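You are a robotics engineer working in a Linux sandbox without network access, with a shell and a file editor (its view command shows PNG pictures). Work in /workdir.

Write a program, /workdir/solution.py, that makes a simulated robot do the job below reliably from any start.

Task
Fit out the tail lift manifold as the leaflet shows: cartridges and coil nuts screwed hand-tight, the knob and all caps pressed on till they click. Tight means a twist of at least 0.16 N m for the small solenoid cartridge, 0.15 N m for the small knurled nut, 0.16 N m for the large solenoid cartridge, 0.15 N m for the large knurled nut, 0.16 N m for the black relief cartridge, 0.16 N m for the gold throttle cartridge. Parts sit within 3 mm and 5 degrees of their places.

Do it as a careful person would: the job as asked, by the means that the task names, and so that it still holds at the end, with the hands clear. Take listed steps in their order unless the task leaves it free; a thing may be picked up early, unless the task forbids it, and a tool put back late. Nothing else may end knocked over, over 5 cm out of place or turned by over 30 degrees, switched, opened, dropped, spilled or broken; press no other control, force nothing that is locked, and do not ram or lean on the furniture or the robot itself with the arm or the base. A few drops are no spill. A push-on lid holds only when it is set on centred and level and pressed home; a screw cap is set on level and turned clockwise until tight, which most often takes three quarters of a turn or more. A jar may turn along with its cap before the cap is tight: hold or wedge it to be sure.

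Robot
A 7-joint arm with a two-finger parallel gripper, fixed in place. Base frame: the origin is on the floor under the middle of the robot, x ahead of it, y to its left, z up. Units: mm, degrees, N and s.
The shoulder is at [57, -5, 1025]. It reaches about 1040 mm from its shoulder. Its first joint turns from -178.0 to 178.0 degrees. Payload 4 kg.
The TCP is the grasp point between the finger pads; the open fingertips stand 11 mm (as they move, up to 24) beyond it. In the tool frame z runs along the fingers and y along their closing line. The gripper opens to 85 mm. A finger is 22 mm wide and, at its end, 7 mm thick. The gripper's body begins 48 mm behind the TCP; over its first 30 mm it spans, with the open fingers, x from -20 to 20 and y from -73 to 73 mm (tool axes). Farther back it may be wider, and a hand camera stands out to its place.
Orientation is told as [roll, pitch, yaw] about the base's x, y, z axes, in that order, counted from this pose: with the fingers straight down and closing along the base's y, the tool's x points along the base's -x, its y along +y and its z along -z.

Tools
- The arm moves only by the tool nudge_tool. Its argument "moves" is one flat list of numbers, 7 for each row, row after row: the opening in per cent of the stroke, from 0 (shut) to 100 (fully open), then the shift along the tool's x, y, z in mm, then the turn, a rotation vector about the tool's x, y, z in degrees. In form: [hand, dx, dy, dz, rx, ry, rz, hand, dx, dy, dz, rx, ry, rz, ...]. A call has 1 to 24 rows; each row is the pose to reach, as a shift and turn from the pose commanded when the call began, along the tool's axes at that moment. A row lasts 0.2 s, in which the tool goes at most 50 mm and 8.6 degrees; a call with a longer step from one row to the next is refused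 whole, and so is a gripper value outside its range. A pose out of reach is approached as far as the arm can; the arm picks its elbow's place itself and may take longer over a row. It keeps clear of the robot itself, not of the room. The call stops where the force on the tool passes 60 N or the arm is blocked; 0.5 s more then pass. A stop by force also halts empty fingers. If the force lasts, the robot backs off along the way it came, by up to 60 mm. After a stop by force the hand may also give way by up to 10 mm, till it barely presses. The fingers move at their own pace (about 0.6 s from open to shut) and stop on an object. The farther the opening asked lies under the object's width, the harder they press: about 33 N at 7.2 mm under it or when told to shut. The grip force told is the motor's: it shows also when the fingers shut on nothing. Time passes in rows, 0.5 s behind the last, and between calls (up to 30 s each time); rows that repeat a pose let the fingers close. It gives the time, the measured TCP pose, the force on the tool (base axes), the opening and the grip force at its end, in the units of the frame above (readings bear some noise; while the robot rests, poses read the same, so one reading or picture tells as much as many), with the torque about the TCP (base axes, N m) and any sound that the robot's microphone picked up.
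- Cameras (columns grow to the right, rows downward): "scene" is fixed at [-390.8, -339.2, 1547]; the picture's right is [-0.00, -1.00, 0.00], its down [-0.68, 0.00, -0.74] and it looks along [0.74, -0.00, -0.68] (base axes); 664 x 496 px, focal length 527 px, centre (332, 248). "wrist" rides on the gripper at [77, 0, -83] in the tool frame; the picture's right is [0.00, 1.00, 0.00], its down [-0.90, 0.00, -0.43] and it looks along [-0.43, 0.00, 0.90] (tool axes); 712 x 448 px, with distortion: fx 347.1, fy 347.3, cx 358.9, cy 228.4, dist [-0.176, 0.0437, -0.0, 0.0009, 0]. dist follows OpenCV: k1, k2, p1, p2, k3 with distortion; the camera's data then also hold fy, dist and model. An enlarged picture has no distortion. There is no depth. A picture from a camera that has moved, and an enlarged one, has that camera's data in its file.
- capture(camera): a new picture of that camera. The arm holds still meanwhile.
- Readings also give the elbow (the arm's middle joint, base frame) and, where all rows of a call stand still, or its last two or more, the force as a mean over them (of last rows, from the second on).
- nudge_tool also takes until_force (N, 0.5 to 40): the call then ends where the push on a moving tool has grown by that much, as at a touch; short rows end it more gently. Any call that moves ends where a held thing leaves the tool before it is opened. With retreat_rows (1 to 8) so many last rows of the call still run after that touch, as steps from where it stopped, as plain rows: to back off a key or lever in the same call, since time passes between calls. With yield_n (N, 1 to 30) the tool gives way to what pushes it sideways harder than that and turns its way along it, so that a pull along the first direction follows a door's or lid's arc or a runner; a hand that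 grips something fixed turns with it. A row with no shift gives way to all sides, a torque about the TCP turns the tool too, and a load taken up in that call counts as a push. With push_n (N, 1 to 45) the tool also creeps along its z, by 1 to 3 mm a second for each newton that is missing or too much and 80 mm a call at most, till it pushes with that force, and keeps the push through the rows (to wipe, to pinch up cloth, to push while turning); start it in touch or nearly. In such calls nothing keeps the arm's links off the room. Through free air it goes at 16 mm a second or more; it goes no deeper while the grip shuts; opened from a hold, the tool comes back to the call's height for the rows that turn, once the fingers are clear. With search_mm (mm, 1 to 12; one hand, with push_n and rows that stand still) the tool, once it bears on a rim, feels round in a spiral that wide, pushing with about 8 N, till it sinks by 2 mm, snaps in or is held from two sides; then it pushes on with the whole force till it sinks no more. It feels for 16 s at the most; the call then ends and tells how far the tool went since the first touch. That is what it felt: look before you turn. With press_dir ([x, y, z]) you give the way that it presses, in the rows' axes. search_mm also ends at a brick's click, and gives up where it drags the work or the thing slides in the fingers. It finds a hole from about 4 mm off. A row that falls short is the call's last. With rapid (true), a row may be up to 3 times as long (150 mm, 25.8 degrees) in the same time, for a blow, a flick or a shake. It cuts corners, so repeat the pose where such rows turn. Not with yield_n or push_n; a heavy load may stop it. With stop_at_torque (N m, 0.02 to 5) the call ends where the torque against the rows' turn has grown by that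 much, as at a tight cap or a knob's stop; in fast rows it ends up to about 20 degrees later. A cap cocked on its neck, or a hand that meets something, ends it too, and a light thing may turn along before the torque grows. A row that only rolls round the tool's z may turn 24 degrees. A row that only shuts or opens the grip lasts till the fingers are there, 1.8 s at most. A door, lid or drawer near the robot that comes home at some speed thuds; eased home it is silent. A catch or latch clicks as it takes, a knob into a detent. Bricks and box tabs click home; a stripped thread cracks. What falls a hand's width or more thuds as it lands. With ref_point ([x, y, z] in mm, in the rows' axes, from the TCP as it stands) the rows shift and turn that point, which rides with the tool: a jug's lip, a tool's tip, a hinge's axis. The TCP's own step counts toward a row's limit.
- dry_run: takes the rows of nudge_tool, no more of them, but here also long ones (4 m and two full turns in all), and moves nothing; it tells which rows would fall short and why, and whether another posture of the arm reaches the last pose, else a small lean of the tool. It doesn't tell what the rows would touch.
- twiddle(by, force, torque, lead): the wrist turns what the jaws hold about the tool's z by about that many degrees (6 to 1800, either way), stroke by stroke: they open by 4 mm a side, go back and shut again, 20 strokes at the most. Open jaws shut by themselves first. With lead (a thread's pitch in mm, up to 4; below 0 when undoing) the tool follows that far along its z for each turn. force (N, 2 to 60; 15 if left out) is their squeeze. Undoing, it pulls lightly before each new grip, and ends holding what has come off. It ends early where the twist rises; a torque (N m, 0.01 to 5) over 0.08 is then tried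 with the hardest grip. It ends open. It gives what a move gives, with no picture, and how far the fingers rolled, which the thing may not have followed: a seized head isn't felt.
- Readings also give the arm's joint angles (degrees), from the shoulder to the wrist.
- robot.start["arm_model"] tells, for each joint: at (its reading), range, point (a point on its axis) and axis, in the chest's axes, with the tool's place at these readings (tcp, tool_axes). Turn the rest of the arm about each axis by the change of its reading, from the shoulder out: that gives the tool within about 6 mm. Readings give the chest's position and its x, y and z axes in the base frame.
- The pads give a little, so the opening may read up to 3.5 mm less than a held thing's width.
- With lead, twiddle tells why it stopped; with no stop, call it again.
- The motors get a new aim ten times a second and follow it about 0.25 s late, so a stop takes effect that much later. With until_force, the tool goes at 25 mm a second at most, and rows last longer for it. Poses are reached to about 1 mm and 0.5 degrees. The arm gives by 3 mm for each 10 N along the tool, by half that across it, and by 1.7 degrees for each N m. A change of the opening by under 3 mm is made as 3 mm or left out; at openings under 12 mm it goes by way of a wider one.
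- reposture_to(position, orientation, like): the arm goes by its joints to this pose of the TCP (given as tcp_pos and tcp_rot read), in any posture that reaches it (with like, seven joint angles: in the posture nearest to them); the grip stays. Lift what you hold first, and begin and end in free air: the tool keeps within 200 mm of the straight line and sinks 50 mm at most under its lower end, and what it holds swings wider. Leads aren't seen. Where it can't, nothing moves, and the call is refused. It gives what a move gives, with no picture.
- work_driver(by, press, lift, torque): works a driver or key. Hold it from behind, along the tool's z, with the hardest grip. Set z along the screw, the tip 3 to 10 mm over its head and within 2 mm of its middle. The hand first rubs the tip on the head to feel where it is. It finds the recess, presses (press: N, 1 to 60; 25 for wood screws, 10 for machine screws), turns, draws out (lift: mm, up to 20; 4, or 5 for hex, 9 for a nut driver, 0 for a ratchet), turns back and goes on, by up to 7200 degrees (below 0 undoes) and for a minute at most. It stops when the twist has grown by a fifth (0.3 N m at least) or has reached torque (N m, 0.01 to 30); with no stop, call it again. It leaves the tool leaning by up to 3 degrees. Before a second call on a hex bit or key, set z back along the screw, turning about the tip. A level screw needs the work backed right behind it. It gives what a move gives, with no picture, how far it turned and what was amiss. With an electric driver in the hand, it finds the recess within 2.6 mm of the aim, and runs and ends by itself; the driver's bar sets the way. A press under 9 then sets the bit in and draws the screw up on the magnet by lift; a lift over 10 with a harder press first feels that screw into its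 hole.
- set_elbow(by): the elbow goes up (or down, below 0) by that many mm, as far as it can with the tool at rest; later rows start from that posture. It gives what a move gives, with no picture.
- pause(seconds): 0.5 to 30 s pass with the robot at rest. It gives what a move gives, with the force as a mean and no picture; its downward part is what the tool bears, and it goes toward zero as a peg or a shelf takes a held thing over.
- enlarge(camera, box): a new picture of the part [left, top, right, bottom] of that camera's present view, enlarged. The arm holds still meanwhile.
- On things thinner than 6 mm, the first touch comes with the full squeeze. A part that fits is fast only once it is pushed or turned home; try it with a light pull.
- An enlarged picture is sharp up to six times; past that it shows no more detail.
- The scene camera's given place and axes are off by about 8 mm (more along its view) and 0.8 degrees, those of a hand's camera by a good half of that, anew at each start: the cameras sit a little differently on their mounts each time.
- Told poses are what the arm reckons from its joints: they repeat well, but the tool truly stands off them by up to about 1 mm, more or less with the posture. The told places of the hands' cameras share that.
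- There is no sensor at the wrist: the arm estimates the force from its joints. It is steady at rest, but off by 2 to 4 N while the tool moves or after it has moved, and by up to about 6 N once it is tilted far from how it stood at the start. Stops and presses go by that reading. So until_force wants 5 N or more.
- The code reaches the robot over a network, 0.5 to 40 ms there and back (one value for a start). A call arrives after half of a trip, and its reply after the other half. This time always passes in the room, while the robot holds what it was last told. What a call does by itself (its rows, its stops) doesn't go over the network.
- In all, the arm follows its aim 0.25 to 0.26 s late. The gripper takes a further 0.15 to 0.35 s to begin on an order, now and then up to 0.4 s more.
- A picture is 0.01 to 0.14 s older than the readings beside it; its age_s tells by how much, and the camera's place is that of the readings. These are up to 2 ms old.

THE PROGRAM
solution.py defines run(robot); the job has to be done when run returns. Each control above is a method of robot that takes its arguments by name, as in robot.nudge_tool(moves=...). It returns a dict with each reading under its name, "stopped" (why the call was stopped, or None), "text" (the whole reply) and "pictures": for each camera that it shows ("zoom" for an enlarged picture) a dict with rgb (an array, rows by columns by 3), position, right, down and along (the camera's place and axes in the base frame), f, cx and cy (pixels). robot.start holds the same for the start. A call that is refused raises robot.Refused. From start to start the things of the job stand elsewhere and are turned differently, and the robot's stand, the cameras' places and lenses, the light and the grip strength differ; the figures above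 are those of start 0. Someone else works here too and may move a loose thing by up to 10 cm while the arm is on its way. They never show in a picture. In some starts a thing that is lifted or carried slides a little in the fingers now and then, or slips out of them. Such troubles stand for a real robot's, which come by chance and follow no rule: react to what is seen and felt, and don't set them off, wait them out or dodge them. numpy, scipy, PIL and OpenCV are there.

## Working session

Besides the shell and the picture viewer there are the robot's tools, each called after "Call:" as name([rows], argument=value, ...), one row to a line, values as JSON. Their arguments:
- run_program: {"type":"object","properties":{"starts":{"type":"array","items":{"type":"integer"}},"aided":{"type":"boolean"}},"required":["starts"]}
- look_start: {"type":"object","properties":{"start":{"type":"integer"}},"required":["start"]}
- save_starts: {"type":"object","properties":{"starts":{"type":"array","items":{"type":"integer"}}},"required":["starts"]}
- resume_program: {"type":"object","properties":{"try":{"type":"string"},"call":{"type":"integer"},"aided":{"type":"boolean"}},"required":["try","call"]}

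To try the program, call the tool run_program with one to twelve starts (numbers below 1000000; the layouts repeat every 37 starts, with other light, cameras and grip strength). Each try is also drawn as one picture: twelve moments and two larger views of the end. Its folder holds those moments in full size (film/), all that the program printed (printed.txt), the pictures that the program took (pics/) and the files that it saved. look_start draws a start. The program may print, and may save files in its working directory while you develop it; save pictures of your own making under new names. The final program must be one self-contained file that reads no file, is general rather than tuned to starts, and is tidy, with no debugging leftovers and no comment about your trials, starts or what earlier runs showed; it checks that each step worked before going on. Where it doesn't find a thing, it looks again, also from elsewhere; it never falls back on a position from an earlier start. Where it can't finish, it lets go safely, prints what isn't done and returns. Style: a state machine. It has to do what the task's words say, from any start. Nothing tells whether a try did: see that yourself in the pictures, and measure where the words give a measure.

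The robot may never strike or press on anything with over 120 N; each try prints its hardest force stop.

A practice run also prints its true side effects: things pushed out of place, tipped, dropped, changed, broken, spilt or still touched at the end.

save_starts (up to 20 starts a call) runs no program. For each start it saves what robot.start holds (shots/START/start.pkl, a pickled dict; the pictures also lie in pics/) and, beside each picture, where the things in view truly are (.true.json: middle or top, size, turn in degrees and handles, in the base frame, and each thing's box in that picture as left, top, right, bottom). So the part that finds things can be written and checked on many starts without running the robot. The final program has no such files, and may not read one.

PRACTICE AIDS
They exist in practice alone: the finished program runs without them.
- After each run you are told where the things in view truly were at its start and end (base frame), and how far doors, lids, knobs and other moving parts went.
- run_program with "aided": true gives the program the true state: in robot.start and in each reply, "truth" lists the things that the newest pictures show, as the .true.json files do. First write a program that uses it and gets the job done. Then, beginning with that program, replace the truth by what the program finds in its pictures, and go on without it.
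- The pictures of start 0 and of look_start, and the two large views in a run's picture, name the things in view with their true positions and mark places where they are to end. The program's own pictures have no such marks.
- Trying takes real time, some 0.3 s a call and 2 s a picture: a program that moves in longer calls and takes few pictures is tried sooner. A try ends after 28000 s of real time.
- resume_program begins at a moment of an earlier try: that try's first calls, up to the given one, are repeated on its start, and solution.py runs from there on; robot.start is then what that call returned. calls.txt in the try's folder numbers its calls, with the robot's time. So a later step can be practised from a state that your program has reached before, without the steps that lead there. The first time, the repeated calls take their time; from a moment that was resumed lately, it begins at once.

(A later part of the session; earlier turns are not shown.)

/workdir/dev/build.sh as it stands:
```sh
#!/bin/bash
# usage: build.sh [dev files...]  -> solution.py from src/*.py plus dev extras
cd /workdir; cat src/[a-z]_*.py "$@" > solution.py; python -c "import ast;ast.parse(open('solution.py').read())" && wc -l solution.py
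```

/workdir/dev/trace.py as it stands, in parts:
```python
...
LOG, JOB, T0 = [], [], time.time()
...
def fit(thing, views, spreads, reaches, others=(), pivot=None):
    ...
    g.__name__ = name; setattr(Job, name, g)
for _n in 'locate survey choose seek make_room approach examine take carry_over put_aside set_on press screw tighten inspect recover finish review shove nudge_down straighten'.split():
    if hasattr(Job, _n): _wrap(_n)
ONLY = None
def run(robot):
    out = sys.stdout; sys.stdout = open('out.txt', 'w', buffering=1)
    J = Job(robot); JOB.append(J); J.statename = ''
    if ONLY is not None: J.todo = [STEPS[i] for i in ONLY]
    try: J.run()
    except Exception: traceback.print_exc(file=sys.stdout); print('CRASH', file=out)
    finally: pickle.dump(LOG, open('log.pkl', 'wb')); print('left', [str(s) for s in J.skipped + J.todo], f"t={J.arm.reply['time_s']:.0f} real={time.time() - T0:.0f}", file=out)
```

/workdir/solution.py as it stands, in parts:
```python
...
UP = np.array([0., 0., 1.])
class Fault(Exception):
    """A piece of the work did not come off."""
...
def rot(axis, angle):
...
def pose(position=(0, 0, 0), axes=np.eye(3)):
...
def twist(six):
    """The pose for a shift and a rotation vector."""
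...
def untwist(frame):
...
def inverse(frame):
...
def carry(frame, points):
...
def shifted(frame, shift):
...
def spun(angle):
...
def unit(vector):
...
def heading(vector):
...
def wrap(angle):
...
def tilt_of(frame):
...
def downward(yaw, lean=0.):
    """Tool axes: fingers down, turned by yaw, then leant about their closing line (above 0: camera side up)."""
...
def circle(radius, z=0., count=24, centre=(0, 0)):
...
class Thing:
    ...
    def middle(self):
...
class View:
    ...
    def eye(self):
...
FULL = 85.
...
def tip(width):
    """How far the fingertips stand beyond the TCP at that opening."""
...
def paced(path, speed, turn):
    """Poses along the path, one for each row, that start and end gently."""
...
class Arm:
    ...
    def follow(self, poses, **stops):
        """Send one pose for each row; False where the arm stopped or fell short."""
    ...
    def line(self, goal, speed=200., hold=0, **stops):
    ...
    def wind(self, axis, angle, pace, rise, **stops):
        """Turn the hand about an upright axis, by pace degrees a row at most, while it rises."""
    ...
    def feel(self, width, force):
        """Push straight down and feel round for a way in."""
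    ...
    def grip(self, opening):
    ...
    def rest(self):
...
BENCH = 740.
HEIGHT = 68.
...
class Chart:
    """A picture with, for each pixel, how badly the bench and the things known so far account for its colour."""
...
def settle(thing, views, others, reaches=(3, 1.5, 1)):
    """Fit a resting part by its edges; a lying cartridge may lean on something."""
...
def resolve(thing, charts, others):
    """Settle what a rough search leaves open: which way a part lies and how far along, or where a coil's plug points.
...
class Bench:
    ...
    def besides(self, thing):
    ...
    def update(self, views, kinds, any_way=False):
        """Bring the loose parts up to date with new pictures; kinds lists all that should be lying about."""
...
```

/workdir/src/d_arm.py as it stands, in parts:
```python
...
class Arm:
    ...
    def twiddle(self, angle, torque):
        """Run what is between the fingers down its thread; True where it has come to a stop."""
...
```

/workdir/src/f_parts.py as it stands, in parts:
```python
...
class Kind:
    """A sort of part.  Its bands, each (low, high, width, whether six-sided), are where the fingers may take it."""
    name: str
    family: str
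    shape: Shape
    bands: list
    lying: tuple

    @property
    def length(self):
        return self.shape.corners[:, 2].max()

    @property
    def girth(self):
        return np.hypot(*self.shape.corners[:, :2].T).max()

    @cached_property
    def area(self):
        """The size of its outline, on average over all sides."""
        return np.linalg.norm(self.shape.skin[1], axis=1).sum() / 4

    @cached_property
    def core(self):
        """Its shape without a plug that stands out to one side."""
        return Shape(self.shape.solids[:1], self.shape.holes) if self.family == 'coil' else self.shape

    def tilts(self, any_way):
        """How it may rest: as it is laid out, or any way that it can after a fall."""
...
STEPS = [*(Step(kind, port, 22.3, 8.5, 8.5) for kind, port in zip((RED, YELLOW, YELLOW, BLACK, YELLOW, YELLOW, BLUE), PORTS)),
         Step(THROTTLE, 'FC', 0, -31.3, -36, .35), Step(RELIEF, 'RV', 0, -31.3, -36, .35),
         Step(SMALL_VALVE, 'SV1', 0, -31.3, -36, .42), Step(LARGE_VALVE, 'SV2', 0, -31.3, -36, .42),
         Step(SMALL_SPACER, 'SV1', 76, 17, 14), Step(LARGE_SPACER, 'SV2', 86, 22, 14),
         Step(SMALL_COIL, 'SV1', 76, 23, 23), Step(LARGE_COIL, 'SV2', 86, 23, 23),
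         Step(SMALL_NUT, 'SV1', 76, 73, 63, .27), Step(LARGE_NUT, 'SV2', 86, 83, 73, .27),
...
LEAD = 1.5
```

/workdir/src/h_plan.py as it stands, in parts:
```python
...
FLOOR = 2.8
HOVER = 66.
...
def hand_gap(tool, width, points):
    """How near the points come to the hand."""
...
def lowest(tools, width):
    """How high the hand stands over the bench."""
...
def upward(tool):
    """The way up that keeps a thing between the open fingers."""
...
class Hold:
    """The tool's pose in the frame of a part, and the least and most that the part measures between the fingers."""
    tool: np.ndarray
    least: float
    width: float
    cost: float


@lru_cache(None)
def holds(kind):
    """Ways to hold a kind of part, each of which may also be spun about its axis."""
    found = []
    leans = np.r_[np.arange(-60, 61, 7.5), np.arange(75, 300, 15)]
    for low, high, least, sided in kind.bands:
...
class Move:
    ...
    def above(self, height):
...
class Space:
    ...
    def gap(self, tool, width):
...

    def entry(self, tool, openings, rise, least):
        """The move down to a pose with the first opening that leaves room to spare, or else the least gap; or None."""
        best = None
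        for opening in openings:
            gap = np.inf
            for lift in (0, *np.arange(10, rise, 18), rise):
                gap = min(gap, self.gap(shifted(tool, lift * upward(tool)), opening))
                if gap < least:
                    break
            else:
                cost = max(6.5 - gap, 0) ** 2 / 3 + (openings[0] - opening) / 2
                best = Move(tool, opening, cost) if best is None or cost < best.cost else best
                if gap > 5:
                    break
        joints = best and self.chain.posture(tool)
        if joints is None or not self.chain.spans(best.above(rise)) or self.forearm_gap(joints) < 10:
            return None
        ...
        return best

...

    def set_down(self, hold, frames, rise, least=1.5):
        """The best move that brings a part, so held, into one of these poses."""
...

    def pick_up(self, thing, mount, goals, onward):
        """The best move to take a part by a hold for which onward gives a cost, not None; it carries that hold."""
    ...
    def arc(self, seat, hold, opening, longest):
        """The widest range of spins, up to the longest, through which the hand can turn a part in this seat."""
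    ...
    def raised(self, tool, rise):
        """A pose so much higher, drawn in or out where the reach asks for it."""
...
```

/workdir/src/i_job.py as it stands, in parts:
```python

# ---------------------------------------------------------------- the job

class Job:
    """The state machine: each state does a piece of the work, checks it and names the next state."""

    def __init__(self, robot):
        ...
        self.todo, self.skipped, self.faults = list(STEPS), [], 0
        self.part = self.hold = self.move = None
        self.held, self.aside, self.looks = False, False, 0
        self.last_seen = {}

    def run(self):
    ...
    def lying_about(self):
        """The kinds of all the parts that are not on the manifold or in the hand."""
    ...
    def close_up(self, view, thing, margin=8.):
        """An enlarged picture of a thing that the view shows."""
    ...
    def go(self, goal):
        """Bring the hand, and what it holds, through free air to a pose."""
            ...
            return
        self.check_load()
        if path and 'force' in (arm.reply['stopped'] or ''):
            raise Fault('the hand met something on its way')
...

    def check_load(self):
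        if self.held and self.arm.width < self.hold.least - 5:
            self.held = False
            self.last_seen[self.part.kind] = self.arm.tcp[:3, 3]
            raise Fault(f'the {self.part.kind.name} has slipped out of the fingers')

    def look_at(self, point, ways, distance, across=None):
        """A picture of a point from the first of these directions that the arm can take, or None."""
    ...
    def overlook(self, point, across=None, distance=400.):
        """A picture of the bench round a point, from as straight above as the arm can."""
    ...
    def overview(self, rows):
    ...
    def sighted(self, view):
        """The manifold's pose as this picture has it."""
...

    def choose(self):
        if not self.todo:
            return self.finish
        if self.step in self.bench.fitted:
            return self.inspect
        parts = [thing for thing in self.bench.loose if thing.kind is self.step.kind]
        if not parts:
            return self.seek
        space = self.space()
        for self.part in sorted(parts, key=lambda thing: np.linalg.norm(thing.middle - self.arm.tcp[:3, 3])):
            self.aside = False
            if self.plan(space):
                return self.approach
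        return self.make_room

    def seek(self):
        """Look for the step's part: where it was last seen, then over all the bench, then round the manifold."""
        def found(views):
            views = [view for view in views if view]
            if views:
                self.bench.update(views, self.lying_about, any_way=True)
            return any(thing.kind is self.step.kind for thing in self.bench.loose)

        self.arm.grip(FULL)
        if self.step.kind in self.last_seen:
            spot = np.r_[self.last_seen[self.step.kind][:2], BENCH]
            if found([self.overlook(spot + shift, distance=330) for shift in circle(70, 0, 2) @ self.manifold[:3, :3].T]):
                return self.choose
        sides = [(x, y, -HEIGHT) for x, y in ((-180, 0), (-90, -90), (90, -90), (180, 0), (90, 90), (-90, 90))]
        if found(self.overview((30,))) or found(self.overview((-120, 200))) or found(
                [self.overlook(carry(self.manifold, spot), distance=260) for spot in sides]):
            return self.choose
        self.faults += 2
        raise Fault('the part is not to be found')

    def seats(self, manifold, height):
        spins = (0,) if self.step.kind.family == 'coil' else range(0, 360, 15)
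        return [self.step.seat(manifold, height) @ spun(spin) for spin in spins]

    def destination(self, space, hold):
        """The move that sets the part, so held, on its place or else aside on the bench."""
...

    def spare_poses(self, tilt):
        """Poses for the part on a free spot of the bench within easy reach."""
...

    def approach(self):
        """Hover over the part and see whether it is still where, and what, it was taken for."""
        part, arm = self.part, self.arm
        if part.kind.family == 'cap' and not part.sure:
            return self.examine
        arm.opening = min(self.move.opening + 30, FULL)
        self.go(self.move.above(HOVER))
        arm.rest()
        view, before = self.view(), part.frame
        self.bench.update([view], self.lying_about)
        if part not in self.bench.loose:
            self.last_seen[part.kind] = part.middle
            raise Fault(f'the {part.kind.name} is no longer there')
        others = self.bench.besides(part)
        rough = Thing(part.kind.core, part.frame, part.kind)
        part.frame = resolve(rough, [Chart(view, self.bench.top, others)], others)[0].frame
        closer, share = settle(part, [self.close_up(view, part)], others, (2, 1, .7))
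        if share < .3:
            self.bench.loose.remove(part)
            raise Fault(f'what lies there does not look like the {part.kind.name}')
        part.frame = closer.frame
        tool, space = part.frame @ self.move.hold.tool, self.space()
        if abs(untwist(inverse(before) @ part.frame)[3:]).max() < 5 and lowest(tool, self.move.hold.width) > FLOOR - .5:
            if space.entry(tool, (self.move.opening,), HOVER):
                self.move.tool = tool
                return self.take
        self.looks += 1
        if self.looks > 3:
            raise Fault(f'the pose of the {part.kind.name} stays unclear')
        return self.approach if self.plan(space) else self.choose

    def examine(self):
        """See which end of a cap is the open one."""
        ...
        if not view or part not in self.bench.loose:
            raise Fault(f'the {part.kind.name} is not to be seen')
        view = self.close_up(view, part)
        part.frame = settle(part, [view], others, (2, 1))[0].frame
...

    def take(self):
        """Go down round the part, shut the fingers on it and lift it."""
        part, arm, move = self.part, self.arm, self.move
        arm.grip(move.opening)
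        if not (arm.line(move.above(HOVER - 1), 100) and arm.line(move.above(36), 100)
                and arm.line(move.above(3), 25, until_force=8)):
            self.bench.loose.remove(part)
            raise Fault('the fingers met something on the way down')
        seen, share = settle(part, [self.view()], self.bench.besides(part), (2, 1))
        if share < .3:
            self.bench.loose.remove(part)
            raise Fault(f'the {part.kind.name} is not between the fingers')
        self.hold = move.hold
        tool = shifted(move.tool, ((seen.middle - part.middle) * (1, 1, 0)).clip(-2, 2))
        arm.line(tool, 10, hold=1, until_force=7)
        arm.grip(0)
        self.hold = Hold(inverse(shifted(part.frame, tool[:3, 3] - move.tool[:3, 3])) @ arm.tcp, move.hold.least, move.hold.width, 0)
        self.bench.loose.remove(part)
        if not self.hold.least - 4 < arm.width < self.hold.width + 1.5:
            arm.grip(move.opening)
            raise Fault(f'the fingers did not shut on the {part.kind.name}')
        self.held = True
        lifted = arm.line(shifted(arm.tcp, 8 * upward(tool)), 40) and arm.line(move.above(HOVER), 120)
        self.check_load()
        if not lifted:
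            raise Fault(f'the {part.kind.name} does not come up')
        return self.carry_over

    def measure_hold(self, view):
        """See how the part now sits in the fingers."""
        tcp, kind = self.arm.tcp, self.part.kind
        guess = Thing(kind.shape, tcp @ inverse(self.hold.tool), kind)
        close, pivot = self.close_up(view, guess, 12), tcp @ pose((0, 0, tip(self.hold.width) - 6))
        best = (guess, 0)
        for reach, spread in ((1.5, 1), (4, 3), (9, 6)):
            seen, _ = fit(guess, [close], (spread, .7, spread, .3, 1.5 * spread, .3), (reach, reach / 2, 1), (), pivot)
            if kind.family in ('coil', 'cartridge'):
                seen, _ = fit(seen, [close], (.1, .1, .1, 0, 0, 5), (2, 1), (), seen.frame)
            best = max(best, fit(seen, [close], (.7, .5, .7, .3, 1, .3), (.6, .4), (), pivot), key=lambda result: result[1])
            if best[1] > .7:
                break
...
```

```bash
cd /workdir && python - <<'EOF'
p='src/i_job.py'; s=open(p).read()

s=s.replace('''        self.part = self.hold = self.move = None
        self.held, self.aside, self.looks = False, False, 0
        self.last_seen = {}
''','''        self.part = self.hold = self.move = self.goal = self.here = self.lost = None
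        self.held = self.aside = self.proof = False
        self.spare, self.looks = [], 0
''')
s=s.replace('''# ---------------------------------------------------------------- the job
''','''# ---------------------------------------------------------------- the job

PATIENCE = 8

''')
s=s.replace("'force' in (arm.reply['stopped'] or '')","'force' in arm.stopped")
s=s.replace('''            self.held = False
            self.last_seen[self.part.kind] = self.arm.tcp[:3, 3]
            raise Fault(f'the {self.part.kind.name} has slipped out of the fingers')
''','''            self.held, self.part.frame = False, self.arm.tcp @ inverse(self.hold.tool)
            raise self.lose('has slipped out of the fingers')

    def lose(self, how):
        """The fault of a part whose place is no longer known."""
        self.lost, self.bench.loose = self.part, [thing for thing in self.bench.loose if thing is not self.part]
        return Fault(f'the {self.part.kind.name} {how}')
''')

a=s.index("    def choose(self):"); b=s.index("    def seats(self")
s=s[:a]+'''    def choose(self):
        if not self.todo:
            return self.finish
        if self.step in self.bench.fitted:
            return self.inspect
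        parts = [thing for thing in self.bench.loose if thing.kind is self.step.kind]
        if self.lost or not parts:
            return self.seek
        space, self.aside = self.space(), False
        for self.part in sorted(parts, key=lambda thing: np.linalg.norm(thing.middle - self.arm.tcp[:3, 3])):
            if self.plan(space):
                return self.approach
        return self.make_room

    def seek(self):
        """Look for a missing part: where it was lost, then over all the bench, then round the manifold."""
        lost, self.lost = self.lost, None
        kind = lost.kind if lost else self.step.kind

        def found(views=()):
            views = [view for view in views if view]
            if views:
                self.bench.update(views, self.lying_about, any_way=True)
            return sum(thing.kind is kind for thing in self.bench.loose) >= self.lying_about.count(kind)

        if found():
            return self.choose
        self.arm.grip(FULL)
        if lost:
            spots = np.r_[lost.middle[:2], BENCH] + circle(70, 0, 2) @ self.manifold[:3, :3].T
            if found([self.overlook(spot, distance=330) for spot in spots]):
                return self.choose
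        sides = [(x, y, -HEIGHT) for x, y in ((-180, 0), (-90, -90), (90, -90), (180, 0), (90, 90), (-90, 90))]
        if found(self.overview((30,))) or found(self.overview((-120, 200))) or found(
                [self.overlook(carry(self.manifold, spot), distance=260) for spot in sides]):
            return self.choose
        self.faults += 2
        raise Fault(f'the {kind.name} is not to be found')

'''+s[b:]

a=s.index("    def destination(self"); b=s.index("    def spare_poses(self")
s=s[:a]+'''    def destination(self, space, hold, least):
        """The move that sets the part, so held, on its place or else aside on the bench."""
        step = self.step
        if self.aside:
            return space.set_down(hold, self.spare, HOVER, least)
        return space.set_down(hold, self.seats(self.manifold, step.rests), step.meets + 12 - step.rests, least)

    def plan(self, space):
        """Choose how to take the part so that it can also be set down; False where there is no way."""
        after, known = self.space(without=self.part), {}

        def onward(way, hold):
            key = hold if self.part.kind.family == 'coil' or self.aside else way
            if key not in known:
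                known[key] = self.destination(after, hold, 1.5)
            return known[key] and known[key].cost

        self.move = space.pick_up(self.part, self.mount, self.spare if self.aside else self.seats(self.manifold, 0), onward)
        return bool(self.move)

    def make_room(self):
        """The part cannot go straight to its place: set it, or else a neighbour of it, aside first."""
        space, wanted, self.aside = self.space(), self.part, True
        for self.part in sorted(self.bench.loose, key=lambda thing: np.linalg.norm(thing.middle - wanted.middle))[:4]:
            if np.linalg.norm(self.part.middle - wanted.middle) < 130:
                for tilt in self.part.kind.stable:
                    self.spare = self.spare_poses(tilt)
                    if self.plan(space):
                        return self.approach
        self.part = wanted
        raise self.lose('lies where the hand cannot get at it')

'''+s[b:]

a=s.index("    def approach(self"); b=s.index("    def examine(self")
s=s[:a]+'''    def approach(self):
        """Hover over the part and see whether it is still where, and what, it was taken for."""
        part, arm, move = self.part, self.arm, self.move
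        if part.kind.family == 'cap' and not part.sure:
            return self.examine
        arm.opening = min(move.opening + 30, FULL)
        self.go(move.above(HOVER))
        arm.rest()
        view, before = self.view(), part.frame
        self.bench.update([view], self.lying_about)
        if part not in self.bench.loose:
            raise self.lose('is no longer there')
        others = self.bench.besides(part)
        rough = Thing(part.kind.core, part.frame, part.kind)
        part.frame = resolve(rough, [Chart(view, self.bench.top, others)], others)[0].frame
        closer, share = settle(part, [self.close_up(view, part)], others, (2, 1, .7))
        if share < .3:
            raise self.lose('is not what lies there')
        part.frame = closer.frame
        tool, space = part.frame @ move.hold.tool, self.space()
        lift = max(FLOOR - lowest(tool, move.hold.width), 0)
        move.tool = shifted(tool, lift * UP)
        if abs(untwist(inverse(before) @ part.frame)[3:]).max() < 5 and lift < 1.5 and space.entry(
                move.tool, (move.opening,), HOVER, .3):
            return self.take
        self.looks += 1
        if self.looks > 4:
            raise Fault(f'the pose of the {part.kind.name} stays unclear')
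        return self.approach if self.plan(space) else self.choose

'''+s[b:]
s=s.replace('''            raise Fault(f'the {part.kind.name} is not to be seen')
''','''            raise self.lose('is not to be seen')
''')

a=s.index("    def take(self")
s=s[:a]+'''    def take(self):
        """Go down round the part, shut the fingers on it and lift it."""
        part, arm, move = self.part, self.arm, self.move
        arm.grip(move.opening)
        if not (arm.follow(paced([arm.aim, move.above(HOVER - 1), move.above(36)], 100, 8))
                and arm.line(move.above(3), 25, until_force=8)):
            raise self.lose('has something in its way')
        seen, share = settle(part, [self.view()], self.bench.besides(part), (2, 1))
        if share < .3:
            raise self.lose('is not between the fingers')
        shift = ((seen.middle - part.middle) * (1, 1, 0)).clip(-2, 2)
        arm.line(shifted(move.tool, shift), 10, hold=1, until_force=7)
        arm.grip(0)
        self.hold = Hold(inverse(shifted(part.frame, shift)) @ arm.tcp, move.hold.least, move.hold.width)
        if not (self.hold.fits(arm.width) and arm.line(shifted(arm.aim, 8 * upward(move.tool)), 25, until_force=20)):
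            arm.grip(move.opening)
            raise self.lose('does not come up with the fingers')
        self.bench.loose.remove(part)
        self.held = True
        arm.line(move.above(HOVER), 120)
        self.check_load()
        return self.carry_over

    def measure_hold(self, view):
        """See how the part now sits in the fingers; False where it is not to be made out."""
        tcp, kind = self.arm.tcp, self.part.kind
        guess = Thing(kind.shape, tcp @ inverse(self.hold.tool), kind)
        close, pivot = self.close_up(view, guess, 12), tcp @ pose((0, 0, tip(self.hold.width) - 6))
        best = (guess, 0)
        for reach, spread in ((1.5, 1), (4, 3), (9, 6)):
            seen, _ = fit(guess, [close], (spread, .7, spread, .3, 1.5 * spread, .3), (reach, reach / 2, 1), (), pivot)
            if kind.family in ('coil', 'cartridge'):
                seen, _ = fit(seen, [close], (.1, .1, .1, 0, 0, 5), (2, 1), (), seen.frame)
            best = max(best, fit(seen, [close], (.7, .5, .7, .3, 1, .3), (.6, .4), (), pivot), key=lambda result: result[1])
            if best[1] > .7:
                break
        if best[1] > .35:
            self.hold = Hold(inverse(best[0].frame) @ tcp, self.hold.least, self.hold.width)
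        return best[1] > .35

    def carry_over(self):
        """Carry the part over its place and line it up there by eye."""
        arm, space = self.arm, self.space()
        self.move = self.destination(space, self.hold, -.5)
        if not self.move:
            raise Fault('the part cannot be set down as it is held')
        self.go(shifted(self.move.tool, (HOVER / 2 if self.aside else self.step.meets + 14 - self.step.rests) * UP))
        arm.rest()
        self.check_load()
        view, self.goal = self.view(), self.move.tool @ inverse(self.hold.tool)
        measured = self.measure_hold(view)
        if self.aside:
            return self.put_aside
        if not measured:
            raise Fault('the part is not to be made out in the fingers')
        if space.gap(self.goal @ self.hold.tool, self.hold.width) < -.5:
            raise Fault('the part has slid too far in the fingers')
        self.here = self.sighted(view)
        self.goal = self.here @ inverse(self.manifold) @ self.goal
        return self.set_on

    def put_aside(self):
        """Lower the part till it touches the bench, and let it go."""
        arm, tool = self.arm, self.goal @ self.hold.tool
        if arm.line(shifted(tool, 6 * UP), 20, until_force=7):
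            arm.line(shifted(tool, -14 * UP), 7, until_force=6)
        self.check_load()
        self.part.frame = self.goal
        self.let_go(self.move.opening, HOVER)
        self.bench.loose.append(self.part)
        self.faults += .5
        return self.choose

    def let_go(self, opening, rise):
        arm = self.arm
        arm.grip(opening)
        self.held = False
        start, way = arm.aim, upward(arm.aim)
        arm.follow(paced([start, shifted(start, 15 * way)], 50, 8)
                   + paced([shifted(start, 15 * way), shifted(start, max(rise, 20) * way)], 150, 8))

    # ------------------------------------------------------------ fitting it

    def height(self):
        """How high over the block the lower end of the part between the fingers is."""
        return (inverse(self.here) @ self.arm.tcp @ inverse(self.hold.tool))[2, 3]

    def set_on(self):
        """Lower the part on to its place; where it lands on a rim, feel for the way in."""
        arm, step = self.arm, self.step
        is_cap = step.kind.family == 'cap'
        down = step.rests + (7 if is_cap else 2)

        def tool_at(height):
            return shifted(self.goal @ self.hold.tool, (height - step.rests) * UP)

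        arm.clicked = False
        arm.line(tool_at(step.meets + 4), 40, hold=1)
        arm.line(tool_at(step.rests - 2.5), 10, until_force=7)
        for _ in range(2):
            self.check_load()
            if self.height() > down:
                arm.feel(3, 10)
        self.check_load()
        if self.height() > (down if is_cap or step.twist else step.meets - 12):
            arm.line(shifted(arm.aim, (step.meets + 14 - self.height()) * UP), 40)
            self.check_load()
            self.faults += 1
            if self.faults % 3:
                return self.carry_over
            raise Fault('the part does not go on')
        if is_cap and not arm.clicked:
            arm.line(tool_at(step.rests - 6), 6, until_force=16)
        height = max(self.height(), step.home)
        self.proof = arm.clicked if is_cap else not step.twist and height < down
        self.bench.fitted[step] = Thing(step.kind.shape, shifted(
            self.manifold @ inverse(self.here) @ self.goal, (height - step.rests) * UP), step.kind)
        self.let_go(self.move.opening, step.kind.length + height - arm.tcp[2, 3] + self.here[2, 3] + 45)
        return self.screw if step.twist else self.press if is_cap and not self.proof else self.inspect

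    def press(self):
        """Press the part with the shut fingertips till it clicks."""
        arm, step, part = self.arm, self.step, self.bench.fitted[self.step]
        top = Hold(pose((0, 0, step.kind.length + tip(0)), downward(0)), 0, 0)
        move = self.space(without=part).set_down(top, self.seats(self.manifold, step.home), 40, 0)
        if not move:
            raise Fault('the hand cannot get at the part to press it')
        proud = part.frame[2, 3] - self.manifold[2, 3] - step.home
        self.go(shifted(move.tool, (proud + 30) * UP))
        arm.grip(0)
        arm.clicked = False
        if arm.line(shifted(move.tool, (proud + 4) * UP), 25, until_force=8):
            arm.line(shifted(move.tool, -14 * UP), 6, until_force=min(34 + 3 * self.faults, 40))
        self.proof |= arm.clicked
        arm.line(shifted(arm.aim, 45 * UP), 100)
        return self.inspect

    def straddle(self, part, band, leans, shortest, longest):
        """Bring the open fingers down round a band of a part on its place.

        Gives the opening and the angle through which the hand is free to turn clockwise from there."""
        arm, step, space = self.arm, self.step, self.space(without=part)
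        low, high, least, sided = band
        width, seat = least * (1.155 if sided else 1), step.seat(self.manifold, step.home)
        opening, reach = width + 9, min(high - low - 3, 24)
        for lean in leans:
            tool = pose((0, 0, high - reach + abs(lean) / 6.3), downward(0, lean)) @ pose((0, 0, -tip(width)))
            self.hold = Hold(tool, least, width)
            first, last = space.arc(seat, self.hold, opening, longest)
            if last - first >= shortest and hand_gap(tool, width + 4, part.shape.cloud) > .5:
                break
        else:
            raise Fault('the hand has no room to turn the part')

        def tool_at(manifold, rise):
            return step.seat(manifold, part.frame[2, 3] - self.manifold[2, 3] + rise) @ spun(last) @ self.hold.tool

        arm.opening = opening + 20
        self.go(tool_at(self.manifold, step.kind.length - high + reach + 12))
        arm.rest()
        self.here = self.sighted(self.view())
        arm.grip(opening)
        if not (arm.line(tool_at(self.here, reach + 4), 40)
                and arm.line(tool_at(self.here, 0), 15, hold=1, until_force=8)):
            raise Fault('the fingers met something on the way down')
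        return opening, last - first

    def leave(self, part, opening):
        """Note how far down the part has come, and take the fingers off it."""
        step = self.step
        part.frame = step.seat(self.manifold, max(self.height(), step.home))
        self.let_go(opening, step.kind.length - self.hold.tool[2, 3] + 40)

    def screw(self):
        """Run the part down its thread, by its stem where it has a long one."""
        step, part = self.step, self.bench.fitted[self.step]
        opening, _ = self.straddle(part, step.kind.bands[-1] if step.kind.length > 100 else step.kind.head, (0,), 120, 240)
        down = False
        for _ in range(5):
            left = self.height() - step.home + 2
            if not down and left > .3:
                down = self.arm.twiddle(360 * left / LEAD, .2)
        self.leave(part, opening)
        return self.tighten if down else self.inspect

    def tighten(self):
        """Turn the part by its head, in slow strokes, till two in a row are stopped by the twist."""
        arm, step, part = self.arm, self.step, self.bench.fitted[self.step]
        opening, stroke = self.straddle(part, step.kind.head, (0, 25, -25, 32, -32), 40, 80)
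        seat, start, stops = step.seat(self.here, 0), arm.aim, 0
        while stops < 2 and self.height() > step.home - 2:
            arm.grip(0)
            if not self.hold.fits(arm.width):
                break
            arm.wind(seat, -stroke, 2.5, -LEAD * stroke / 360, stop_at_torque=step.twist)
            stops = stops + 1 if 'torque' in arm.stopped else 0
            angle = 10 - (heading((arm.tcp[:3, :3] @ start[:3, :3].T)[:, 0]) + 10) % -360 - 10
            arm.grip(opening)
            if stops < 2:
                start = shifted(start, -LEAD * angle / 360 * UP)
                arm.wind(seat, max(angle, 1), 24, 0)
                arm.line(start, 20)
        self.proof = stops == 2
        self.leave(part, opening)
        return self.inspect

    def gauge(self, part, view):
        """How far a picture shows the part off its home, as a shift and a turn; None where it does not show it."""
        step, others = self.step, self.bench.besides(part)
        home = step.seat(self.sighted(view), step.home)
        proud = part.frame[2, 3] - self.manifold[2, 3] - step.home
        guesses = [Thing(part.shape, home @ pose((0, 0, lift)) @ spun(spin), part.kind)
                   for lift in {0, 3, 6, 10, round(proud)}
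                   for spin in {'cartridge': (0, 20, 40), 'coil': (0, -12, 12)}.get(part.kind.family, (0,))]
        close = self.close_up(view, Thing(part.shape, shifted(home, proud / 2 * UP)), 10 + abs(proud) / 2)
        seen, share = max((fit(guess, [close], (.4, .4, 1.5, 1, 1, 5), (2, 1, .6), others, guess.frame) for guess in guesses),
                          key=lambda result: result[1] - (result[0].frame[2, 3] - home[2, 3]) / 200)
        if share < .55:
            return None
        offset = inverse(home) @ seen.frame
        part.frame = step.seat(self.manifold, step.home) @ offset
        return np.r_[offset[:3, 3], tilt_of(offset), heading(offset[:3, 0]) * (part.kind.family == 'coil')]

    def inspect(self):
        """See that the part sits home, from the side where there is doubt; if it does not, work on it again."""
        step, part = self.step, self.bench.fitted[self.step]
        family = part.kind.family

        def seated(offset):
            return offset is not None and (abs(offset) < (2, 2, 2, 4, 3.5)).all()

        self.arm.grip(FULL if self.space().gap(self.arm.tcp, FULL) > 5 else self.arm.opening)
        offset = self.gauge(part, self.view())
        if not (seated(offset) and self.proof):
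            ways = [self.manifold[:3, :3] @ unit(rot('z', turn) @ (0, -slope, 1))
                    for slope in (1, .6, .3) for turn in (0, 30, -30, 60, -60)]
            view = self.look_at(part.middle, ways[::-1] if family == 'coil' else ways, 190)
            offset = self.gauge(part, view) if view else offset
        if (seated(offset) and family in ('spacer', 'coil')
                or self.proof and (offset is None or seated(offset) or self.faults > PATIENCE / 2)):
            self.todo.pop(0)
            self.faults = self.looks = 0
            return self.choose
        self.faults += 1
        if self.faults > PATIENCE:
            raise Fault('the part does not go home')
        if offset is not None and step.twist and (self.proof or offset[2] < step.rests - step.home - 1.5):
            return self.screw if offset[2] > 1 else self.tighten
        if offset is not None and family == 'cap' and (self.proof or offset[3] < 6 and self.faults < 3):
            return self.press
        self.part = self.bench.fitted.pop(step)
        if offset is None:
            raise self.lose('is not on its place')
        part.sure = True
        self.bench.loose.append(part)
        return self.choose

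    # ------------------------------------------------------------ trouble, and the end

    def recover(self):
        """Get clear after a fault and try again; give up a place after too many."""
        self.faults, self.looks = self.faults + 1, 0
        if self.held:
            return self.unload
        if self.faults > PATIENCE:
            if not self.bench:
                return self.finish
            self.skipped += [step for step in self.todo if step.place == self.step.place]
            self.todo, self.faults = [step for step in self.todo if step not in self.skipped], 0
        self.rise(max(70 - lowest(self.arm.tcp, self.arm.width), 30))
        return self.choose if self.bench else self.locate

    def rise(self, height):
        self.arm.line(self.space().raised(self.arm.aim, height), 80)

    def unload(self):
        """Find a spot on the bench for a part that cannot go to its place as it is held."""
        space, self.aside = self.space(), True
        for lift, tilt in product((0, 5, 12), self.part.kind.stable) if self.faults <= PATIENCE + 2 else ():
            self.spare = [shifted(frame, lift * UP) for frame in self.spare_poses(tilt)]
            if self.destination(space, self.hold, -.5):
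                return self.carry_over
        self.arm.line(shifted(self.arm.aim, (BENCH - self.arm.aim[2, 3]) * UP), 12, until_force=6)
        self.part.frame = self.arm.tcp @ inverse(self.hold.tool)
        self.let_go(self.hold.width + 10, HOVER)
        raise self.lose('had to be put down where it was')

    def finish(self):
        """Take the hand clear and tell what is left undone."""
        self.rise(100)
        for step in self.skipped + self.todo:
            print(f'Not done: {step}')


def run(robot):
    Job(robot).run()
'''
s=s.replace("angle = 10 - (heading((arm.tcp[:3, :3] @ start[:3, :3].T)[:, 0]) + 10) % -360 - 10","angle = -heading((arm.tcp[:3, :3] @ start[:3, :3].T)[:, 0])")
open(p,'w').write(s)

p='src/h_plan.py'; s=open(p).read()
s=s.replace('''    width: float
    cost: float


@lru_cache(None)
def holds''','''    width: float
    cost: float = 0.

    def fits(self, opening):
        return self.least - 4 < opening < self.width + 1.5


@lru_cache(None)
def holds''').replace("rise, least=1.5):","rise, least):")
open(p,'w').write(s)
p='src/f_parts.py'; s=open(p).read()
s=s.replace('''    @cached_property
    def area(self):''','''    @property
    def head(self):
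        """The band that takes the most twist."""
        return self.bands[2 if self.family == 'cartridge' else 0]

    @property
    def stable(self):
        """The tilts in which it may be set down on the bench."""
        return (90,) if self.family == 'cartridge' else (0, 90)

    @cached_property
    def area(self):''')
open(p,'w').write(s)

p='dev/trace.py'; s=open(p).read()
s=s.replace("recover finish review","recover unload finish review")
s=s.replace("ONLY = None","""_gauge = Job.gauge
def _g(self, part, view):
    o = _gauge(self, part, view); print('  gauge', o, 'proof', self.proof); return o
Job.gauge = _g
_finish = Job.finish
def _f(self):
    _finish(self)
    if self.bench is None: return
    self.statename = 'verdict'; self.arm.grip(FULL); seen = {}
    for y in (-.5, .2):
        self.look_at(carry(self.manifold, (0, 0, 30)), [self.manifold[:3, :3] @ unit(np.array((x, y, 1))) for x in (0, -.3, .3)], 300, -self.manifold[:3, 0])
        for t in LOG[-1]['truth'] or []: seen[t['name'], tuple(t.get('centre', t.get('top', ())))] = t
    bad = []
    for step in STEPS:
        want = carry(step.seat(self.manifold, step.home), step.kind.shape.middle)
        c = [(np.array(t['centre']) - want, t) for (n, _), t in seen.items() if n == step.kind.name and 'centre' in t]
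        if not c: bad.append(f'{step.place}:{step.kind.name}:unseen'); continue
        d, t = min(c, key=lambda e: np.linalg.norm(e[0])); yaw = wrap(t['yaw'] - heading(self.manifold[:3, 0])) * (step.kind.family == 'coil')
        print('  verdict', step, d @ self.manifold[:3, :3], t['tilt'], round(yaw, 1), t['yaw'])
        if np.linalg.norm(d) > 2.5 or t['tilt'] > 3 or abs(yaw) > 3: bad.append(f'{step.place}:{step.kind.name}:{d.round(1)} {t["tilt"]} {yaw:.0f}')
    VERDICT.extend(bad)
VERDICT = []
_f.__name__ = 'finish'; Job.finish = _f
ONLY = None""")
s=s.replace("print('left', [str(s) for s in J.skipped + J.todo],","print('left', len(J.skipped + J.todo), [str(s) for s in J.skipped + J.todo][:1], 'bad', len(VERDICT), VERDICT[:3], 'faults', sum(l.startswith('RECOVER') for l in open('out.txt')),")
open(p,'w').write(s)
EOF
dev/build.sh dev/trace.py; python -m pyflakes solution.py 2>/dev/null | head
```

```text
2085 solution.py
```

Call:
run_program(starts=[0,1,2,3,4,6], aided=true)

```text
start 0: the program ran to its end; ended at 2037 s after 949 calls; force stops 0; side effects: none; picture: runs/017_start0/film.png
truly, at the start (base frame, mm): small coil spacer middle [725.0, -218.0, 744.0], turned -17.0 degrees; small valve coil middle [474.0, -79.0, 760.0], turned 51.0 degrees; large coil spacer middle [259.0, -325.0, 744.0], turned -66.0 degrees; large valve coil middle [424.0, -181.0, 765.0], turned -57.0 degrees; small solenoid cartridge middle [857.0, -36.0, 753.0], turned -106.0 degrees; small knurled nut middle [330.0, -227.0, 747.0], turned -56.0 degrees; large solenoid cartridge middle [666.0, -283.0, 757.0], turned 60.0 degrees; large knurled nut middle [619.0, -62.0, 747.0], turned -69.0 degrees; black relief cartridge middle [797.0, -149.0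, 757.0], turned 62.0 degrees; gold throttle cartridge middle [771.0, 91.0, 753.0], turned -97.0 degrees; orange tamper cap middle [186.0, -514.0, 752.0], turned -162.0 degrees; green throttle knob middle [346.0, -655.0, 749.0], turned -138.0 degrees; red port cap middle [151.0, -335.0, 748.0], turned -37.0 degrees; yellow port cap middle [406.0, -501.0, 748.0], turned -112.0 degrees; yellow port cap middle [236.0, -547.0, 748.0], turned -109.0 degrees; black port cap middle [228.0, -458.0, 748.0], turned -33.0 degrees
truly, at the end (base frame, mm): small valve coil middle [549.0, -288.0, 851.0], turned -137.0 degrees; large coil spacer middle [495.0, -333.0, 827.0], turned -22.0 degrees; large valve coil middle [424.0, -181.0, 765.0], turned -57.0 degrees; small solenoid cartridge middle [545.0, -284.0, 828.0], turned 15.0 degrees; small knurled nut middle [545.0, -284.0, 878.0], turned -58.0 degrees; large solenoid cartridge middle [496.0, -333.0, 833.0], turned -150.0 degrees; large knurled nut middle [619.0, -62.0, 747.0], turned -69.0 degrees; black relief cartridge middle [446.0, -383.0, 814.0], turned -60.0 degrees; gold throttle cartridge middle [397.0, -432.0, 807.0], turned 138.0 degrees; orange tamper cap middle [446.0, -383.0, 842.0], turned -179.0 degrees; green throttle knob middle [397.0, -432.0, 838.0], turned -123.0 degrees; red port cap middle [513.0, -231.0, 825.0], turned 37.0 degrees; yellow port cap middle [485.0, -259.0, 825.0], turned 127.0 degrees; yellow port cap middle [457.0, -287.0, 825.0], turned -34.0 degrees; black port cap middle [428.0, -315.0, 825.0], turned 41.0 degrees; yellow port cap middle [372.0, -372.0, 825.0], turned -170.0 degrees
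left 2 ['large valve coil at SV2'] bad 5 ['A2:yellow port cap:[57.8 56.6  0. ] 0 0', 'B2:yellow port cap:[86.1 84.8  0. ] 0 0', 'T:blue port cap:unseen'] faults 16 t=2037 real=1240

start 1: the program ran to its end; ended at 2058 s after 1086 calls; force stops 0; side effects: none; picture: runs/017_start1/film.png
truly, at the start (base frame, mm): small coil spacer middle [623.0, -28.0, 744.0], turned 23.0 degrees; small valve coil middle [415.0, -249.0, 760.0], turned -109.0 degrees; large coil spacer middle [727.0, -43.0, 744.0], turned -78.0 degrees; large valve coil middle [839.0, -237.0, 765.0], turned -112.0 degrees; small solenoid cartridge middle [655.0, -341.0, 753.0], turned -70.0 degrees; small knurled nut middle [768.0, -191.0, 747.0], turned 139.0 degrees; large solenoid cartridge middle [637.0, -164.0, 758.0], turned 109.0 degrees; large knurled nut middle [408.0, -336.0, 747.0], turned 29.0 degrees; black relief cartridge middle [517.0, -66.0, 757.0], turned -72.0 degrees; gold throttle cartridge middle [671.0, 69.0, 753.0], turned 0.0 degrees; orange tamper cap middle [461.0, -205.0, 752.0], turned 163.0 degrees; green throttle knob middle [283.0, -351.0, 749.0], turned -3.0 degrees; red port cap middle [190.0, -728.0, 748.0], turned -10.0 degrees; yellow port cap middle [567.0, -480.0, 748.0], turned 143.0 degrees; yellow port cap middle [162.0, -539.0, 748.0], turned 146.0 degrees; black port cap middle [318.0, -660.0, 748.0], turned -52.0 degrees
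truly, at the end (base frame, mm): small coil spacer middle [581.0, -319.0, 827.0], turned 7.0 degrees; large valve coil middle [535.0, -372.0, 856.0], turned -135.0 degrees; small solenoid cartridge middle [580.0, -319.0, 828.0], turned 15.0 degrees; small knurled nut middle [768.0, -191.0, 747.0], turned 139.0 degrees; large solenoid cartridge middle [531.0, -369.0, 833.0], turned 91.0 degrees; large knurled nut middle [531.0, -369.0, 888.0], turned -163.0 degrees; black relief cartridge middle [481.0, -418.0, 814.0], turned 120.0 degrees; gold throttle cartridge middle [432.0, -467.0, 807.0], turned 30.0 degrees; orange tamper cap middle [481.0, -418.0, 842.0], turned -133.0 degrees; green throttle knob middle [432.0, -467.0, 838.0], turned 13.0 degrees; red port cap middle [549.0, -266.0, 825.0], turned 66.0 degrees; yellow port cap middle [520.0, -294.0, 825.0], turned -130.0 degrees; yellow port cap middle [407.0, -407.0, 825.0], turned 115.0 degrees; black port cap middle [464.0, -351.0, 825.0], turned 22.0 degrees; yellow port cap middle [492.0, -323.0, 825.0], turned 64.0 degrees; yellow port cap middle [435.0, -379.0, 825.0], turned 118.0 degrees
left 3 ['blue port cap at T'] bad 5 ['B1:yellow port cap:[29.  29.1 -0. ] 0 0', 'A2:yellow port cap:[-27.3 -27.5  -0. ] 0 -0', 'T:blue port cap:unseen'] faults 10 t=2058 real=1241

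start 2: the program ran to its end; ended at 1857 s after 806 calls; force stops 0; side effects: none; picture: runs/017_start2/film.png
truly, at the start (base frame, mm): small coil spacer middle [617.0, -271.0, 744.0], turned 48.0 degrees; small valve coil middle [785.0, 22.0, 760.0], turned -174.0 degrees; large coil spacer middle [285.0, -220.0, 744.0], turned -137.0 degrees; large valve coil middle [555.0, -61.0, 765.0], turned -147.0 degrees; small solenoid cartridge middle [656.0, -15.0, 753.0], turned 139.0 degrees; small knurled nut middle [501.0, -95.0, 747.0], turned 39.0 degrees; large solenoid cartridge middle [617.0, 80.0, 758.0], turned -176.0 degrees; large knurled nut middle [499.0, -473.0, 747.0], turned -18.0 degrees; black relief cartridge middle [346.0, -299.0, 757.0], turned 15.0 degrees; gold throttle cartridge middle [668.0, -144.0, 781.0], turned 26.0 degrees; orange tamper cap middle [441.0, -172.0, 752.0], turned -68.0 degrees; green throttle knob middle [207.0, -630.0, 749.0], turned 52.0 degrees; red port cap middle [138.0, -522.0, 748.0], turned 40.0 degrees; yellow port cap middle [244.0, -367.0, 748.0], turned 30.0 degrees; yellow port cap middle [262.0, -527.0, 748.0], turned 100.0 degrees; black port cap middle [134.0, -466.0, 748.0], turned 104.0 degrees
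truly, at the end (base frame, mm): small valve coil middle [514.0, -323.0, 851.0], turned -135.0 degrees; large valve coil middle [464.0, -373.0, 856.0], turned -135.0 degrees; small solenoid cartridge middle [510.0, -319.0, 828.0], turned -46.0 degrees; small knurled nut middle [510.0, -319.0, 878.0], turned 11.0 degrees; large solenoid cartridge middle [460.0, -369.0, 833.0], turned 150.0 degrees; large knurled nut middle [460.0, -369.0, 888.0], turned -33.0 degrees; black relief cartridge middle [411.0, -418.0, 814.0], turned 120.0 degrees; gold throttle cartridge middle [361.0, -467.0, 807.0], turned -15.0 degrees; orange tamper cap middle [411.0, -418.0, 842.0], turned -172.0 degrees; green throttle knob middle [361.0, -467.0, 838.0], turned 65.0 degrees; red port cap middle [478.0, -266.0, 825.0], turned 114.0 degrees; yellow port cap middle [421.0, -323.0, 825.0], turned 90.0 degrees; yellow port cap middle [365.0, -379.0, 825.0], turned 101.0 degrees; black port cap middle [393.0, -351.0, 825.0], turned 89.0 degrees; yellow port cap middle [336.0, -407.0, 825.0], turned -132.0 degrees; yellow port cap middle [450.0, -294.0, 825.0], turned 87.0 degrees
left 0 [] bad 3 ['A1:yellow port cap:[-29.3 -28.5   0. ] 0 -0', 'B2:yellow port cap:[27.8 28.7  0. ] 0 -0', 'T:blue port cap:unseen'] faults 5 t=1857 real=1073

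start 3: the program ran to its end; ended at 2394 s after 1013 calls; force stops 0; side effects: none; picture: runs/017_start3/film.png
truly, at the start (base frame, mm): small coil spacer middle [605.0, -370.0, 744.0], turned -104.0 degrees; small valve coil middle [654.0, 67.0, 760.0], turned 96.0 degrees; large coil spacer middle [376.0, -283.0, 744.0], turned 112.0 degrees; large valve coil middle [795.0, -228.0, 765.0], turned -67.0 degrees; small solenoid cartridge middle [653.0, -146.0, 753.0], turned 108.0 degrees; small knurled nut middle [556.0, -170.0, 747.0], turned -133.0 degrees; large solenoid cartridge middle [730.0, -23.0, 758.0], turned -23.0 degrees; large knurled nut middle [436.0, -173.0, 747.0], turned -23.0 degrees; black relief cartridge middle [538.0, -87.0, 757.0], turned 117.0 degrees; gold throttle cartridge middle [513.0, -240.0, 757.0], turned 38.0 degrees; orange tamper cap middle [428.0, -312.0, 752.0], turned -27.0 degrees; green throttle knob middle [460.0, -517.0, 749.0], turned 164.0 degrees; red port cap middle [300.0, -408.0, 748.0], turned 26.0 degrees; yellow port cap middle [229.0, -559.0, 748.0], turned 45.0 degrees; yellow port cap middle [356.0, -644.0, 748.0], turned 164.0 degrees; black port cap middle [321.0, -700.0, 748.0], turned -126.0 degrees
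truly, at the end (base frame, mm): small valve coil middle [549.0, -358.0, 851.0], turned -134.0 degrees; large valve coil middle [500.0, -408.0, 856.0], turned -138.0 degrees; small solenoid cartridge middle [545.0, -354.0, 828.0], turned 12.0 degrees; small knurled nut middle [545.0, -354.0, 878.0], turned -162.0 degrees; large solenoid cartridge middle [496.0, -404.0, 833.0], turned 150.0 degrees; large knurled nut middle [496.0, -404.0, 888.0], turned -55.0 degrees; black relief cartridge middle [446.0, -453.0, 814.0], turned 60.0 degrees; gold throttle cartridge middle [397.0, -503.0, 807.0], turned -93.0 degrees; orange tamper cap middle [446.0, -453.0, 842.0], turned -128.0 degrees; green throttle knob middle [460.0, -517.0, 749.0], turned 164.0 degrees; red port cap middle [513.0, -301.0, 825.0], turned 85.0 degrees; yellow port cap middle [457.0, -358.0, 825.0], turned 120.0 degrees; yellow port cap middle [485.0, -330.0, 825.0], turned -136.0 degrees; black port cap middle [428.0, -386.0, 825.0], turned -51.0 degrees; yellow port cap middle [372.0, -443.0, 825.0], turned 94.0 degrees; yellow port cap middle [400.0, -414.0, 825.0], turned 33.0 degrees
left 1 ['green throttle knob at FC'] bad 4 ['A2:yellow port cap:[56.9 56.6  0. ] 0 -0', 'B2:yellow port cap:[85.3 84.8  0. ] 0 -0', 'T:blue port cap:unseen'] faults 18 t=2394 real=1347

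start 4: the program ran to its end; ended at 2525 s after 1203 calls; force stops 0; side effects: none; picture: runs/017_start4/film.png
truly, at the start (base frame, mm): small coil spacer middle [282.0, -289.0, 744.0], turned -146.0 degrees; small valve coil middle [597.0, -30.0, 760.0], turned 58.0 degrees; large coil spacer middle [734.0, -307.0, 744.0], turned 101.0 degrees; large valve coil middle [503.0, -109.0, 765.0], turned 38.0 degrees; small solenoid cartridge middle [751.0, -44.0, 753.0], turned 165.0 degrees; small knurled nut middle [281.0, -203.0, 747.0], turned 9.0 degrees; large solenoid cartridge middle [625.0, -248.0, 758.0], turned 144.0 degrees; large knurled nut middle [416.0, -152.0, 747.0], turned 133.0 degrees; black relief cartridge middle [233.0, -346.0, 757.0], turned -178.0 degrees; gold throttle cartridge middle [503.0, -249.0, 754.0], turned 133.0 degrees; orange tamper cap middle [238.0, -638.0, 752.0], turned 6.0 degrees; green throttle knob middle [215.0, -438.0, 749.0], turned -129.0 degrees; red port cap middle [172.0, -702.0, 748.0], turned -34.0 degrees; yellow port cap middle [281.0, -376.0, 748.0], turned -130.0 degrees; yellow port cap middle [339.0, -607.0, 748.0], turned -147.0 degrees; black port cap middle [23.0, -562.0, 748.0], turned -109.0 degrees
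truly, at the end (base frame, mm): small coil spacer middle [474.0, -354.0, 827.0], turned -116.0 degrees; small valve coil middle [478.0, -358.0, 851.0], turned -135.0 degrees; large coil spacer middle [425.0, -404.0, 827.0], turned 83.0 degrees; large valve coil middle [503.0, -109.0, 765.0], turned 38.0 degrees; small solenoid cartridge middle [474.0, -354.0, 828.0], turned -45.0 degrees; small knurled nut middle [474.0, -354.0, 878.0], turned 0.0 degrees; large solenoid cartridge middle [425.0, -404.0, 833.0], turned 150.0 degrees; large knurled nut middle [84.0, -481.0, 747.0], turned 72.0 degrees; black relief cartridge middle [375.0, -453.0, 814.0], turned -75.0 degrees; gold throttle cartridge middle [503.0, -249.0, 754.0], turned 133.0 degrees; orange tamper cap middle [375.0, -453.0, 842.0], turned -151.0 degrees; green throttle knob middle [215.0, -438.0, 749.0], turned -129.0 degrees; red port cap middle [443.0, -301.0, 825.0], turned 46.0 degrees; yellow port cap middle [414.0, -330.0, 825.0], turned -69.0 degrees; yellow port cap middle [330.0, -414.0, 825.0], turned -177.0 degrees; black port cap middle [358.0, -386.0, 825.0], turned -110.0 degrees
left 4 ['gold throttle cartridge at FC'] bad 7 ['B1:yellow port cap:[29.  26.9  0. ] 0 0', 'B2:yellow port cap:[29.8 27.8  0. ] 0 -0', 'T:blue port cap:unseen'] faults 32 t=2525 real=1653

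start 6: the program ran to its end; ended at 1891 s after 872 calls; force stops 0; side effects: none; picture: runs/017_start6/film.png
truly, at the start (base frame, mm): small coil spacer middle [513.0, -81.0, 744.0], turned 40.0 degrees; small valve coil middle [456.0, -100.0, 760.0], turned 45.0 degrees; large coil spacer middle [737.0, -41.0, 744.0], turned 71.0 degrees; large valve coil middle [468.0, -2.0, 765.0], turned -35.0 degrees; small solenoid cartridge middle [337.0, -91.0, 753.0], turned 47.0 degrees; small knurled nut middle [622.0, -316.0, 747.0], turned 94.0 degrees; large solenoid cartridge middle [613.0, -49.0, 758.0], turned 85.0 degrees; large knurled nut middle [381.0, -186.0, 747.0], turned -152.0 degrees; black relief cartridge middle [425.0, -441.0, 757.0], turned 1.0 degrees; gold throttle cartridge middle [272.0, -219.0, 753.0], turned 3.0 degrees; orange tamper cap middle [-46.0, -495.0, 752.0], turned -33.0 degrees; green throttle knob middle [116.0, -639.0, 749.0], turned -26.0 degrees; red port cap middle [503.0, -393.0, 748.0], turned -52.0 degrees; yellow port cap middle [210.0, -624.0, 748.0], turned -96.0 degrees; yellow port cap middle [21.0, -625.0, 748.0], turned 60.0 degrees; black port cap middle [-6.0, -405.0, 748.0], turned -38.0 degrees
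truly, at the end (base frame, mm): small valve coil middle [443.0, -323.0, 851.0], turned -135.0 degrees; large coil spacer middle [390.0, -368.0, 827.0], turned 21.0 degrees; large valve coil middle [468.0, -2.0, 765.0], turned -35.0 degrees; small solenoid cartridge middle [439.0, -319.0, 828.0], turned -46.0 degrees; small knurled nut middle [439.0, -319.0, 878.0], turned 60.0 degrees; large solenoid cartridge middle [390.0, -368.0, 833.0], turned 126.0 degrees; large knurled nut middle [381.0, -186.0, 747.0], turned -152.0 degrees; black relief cartridge middle [340.0, -418.0, 814.0], turned -75.0 degrees; gold throttle cartridge middle [291.0, -467.0, 807.0], turned -76.0 degrees; orange tamper cap middle [340.0, -418.0, 842.0], turned 53.0 degrees; green throttle knob middle [291.0, -467.0, 838.0], turned 4.0 degrees; red port cap middle [407.0, -266.0, 825.0], turned -53.0 degrees; yellow port cap middle [294.0, -379.0, 825.0], turned -110.0 degrees; yellow port cap middle [266.0, -407.0, 825.0], turned 60.0 degrees; black port cap middle [322.0, -351.0, 825.0], turned -23.0 degrees; yellow port cap middle [351.0, -323.0, 825.0], turned 178.0 degrees
left 2 ['large valve coil at SV2'] bad 5 ['A1:yellow port cap:[-85.5 -85.6   0. ] 0 0', 'B1:yellow port cap:[-57.3 -57.3   0. ] 0 0', 'T:blue port cap:unseen'] faults 10 t=1891 real=1141
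```

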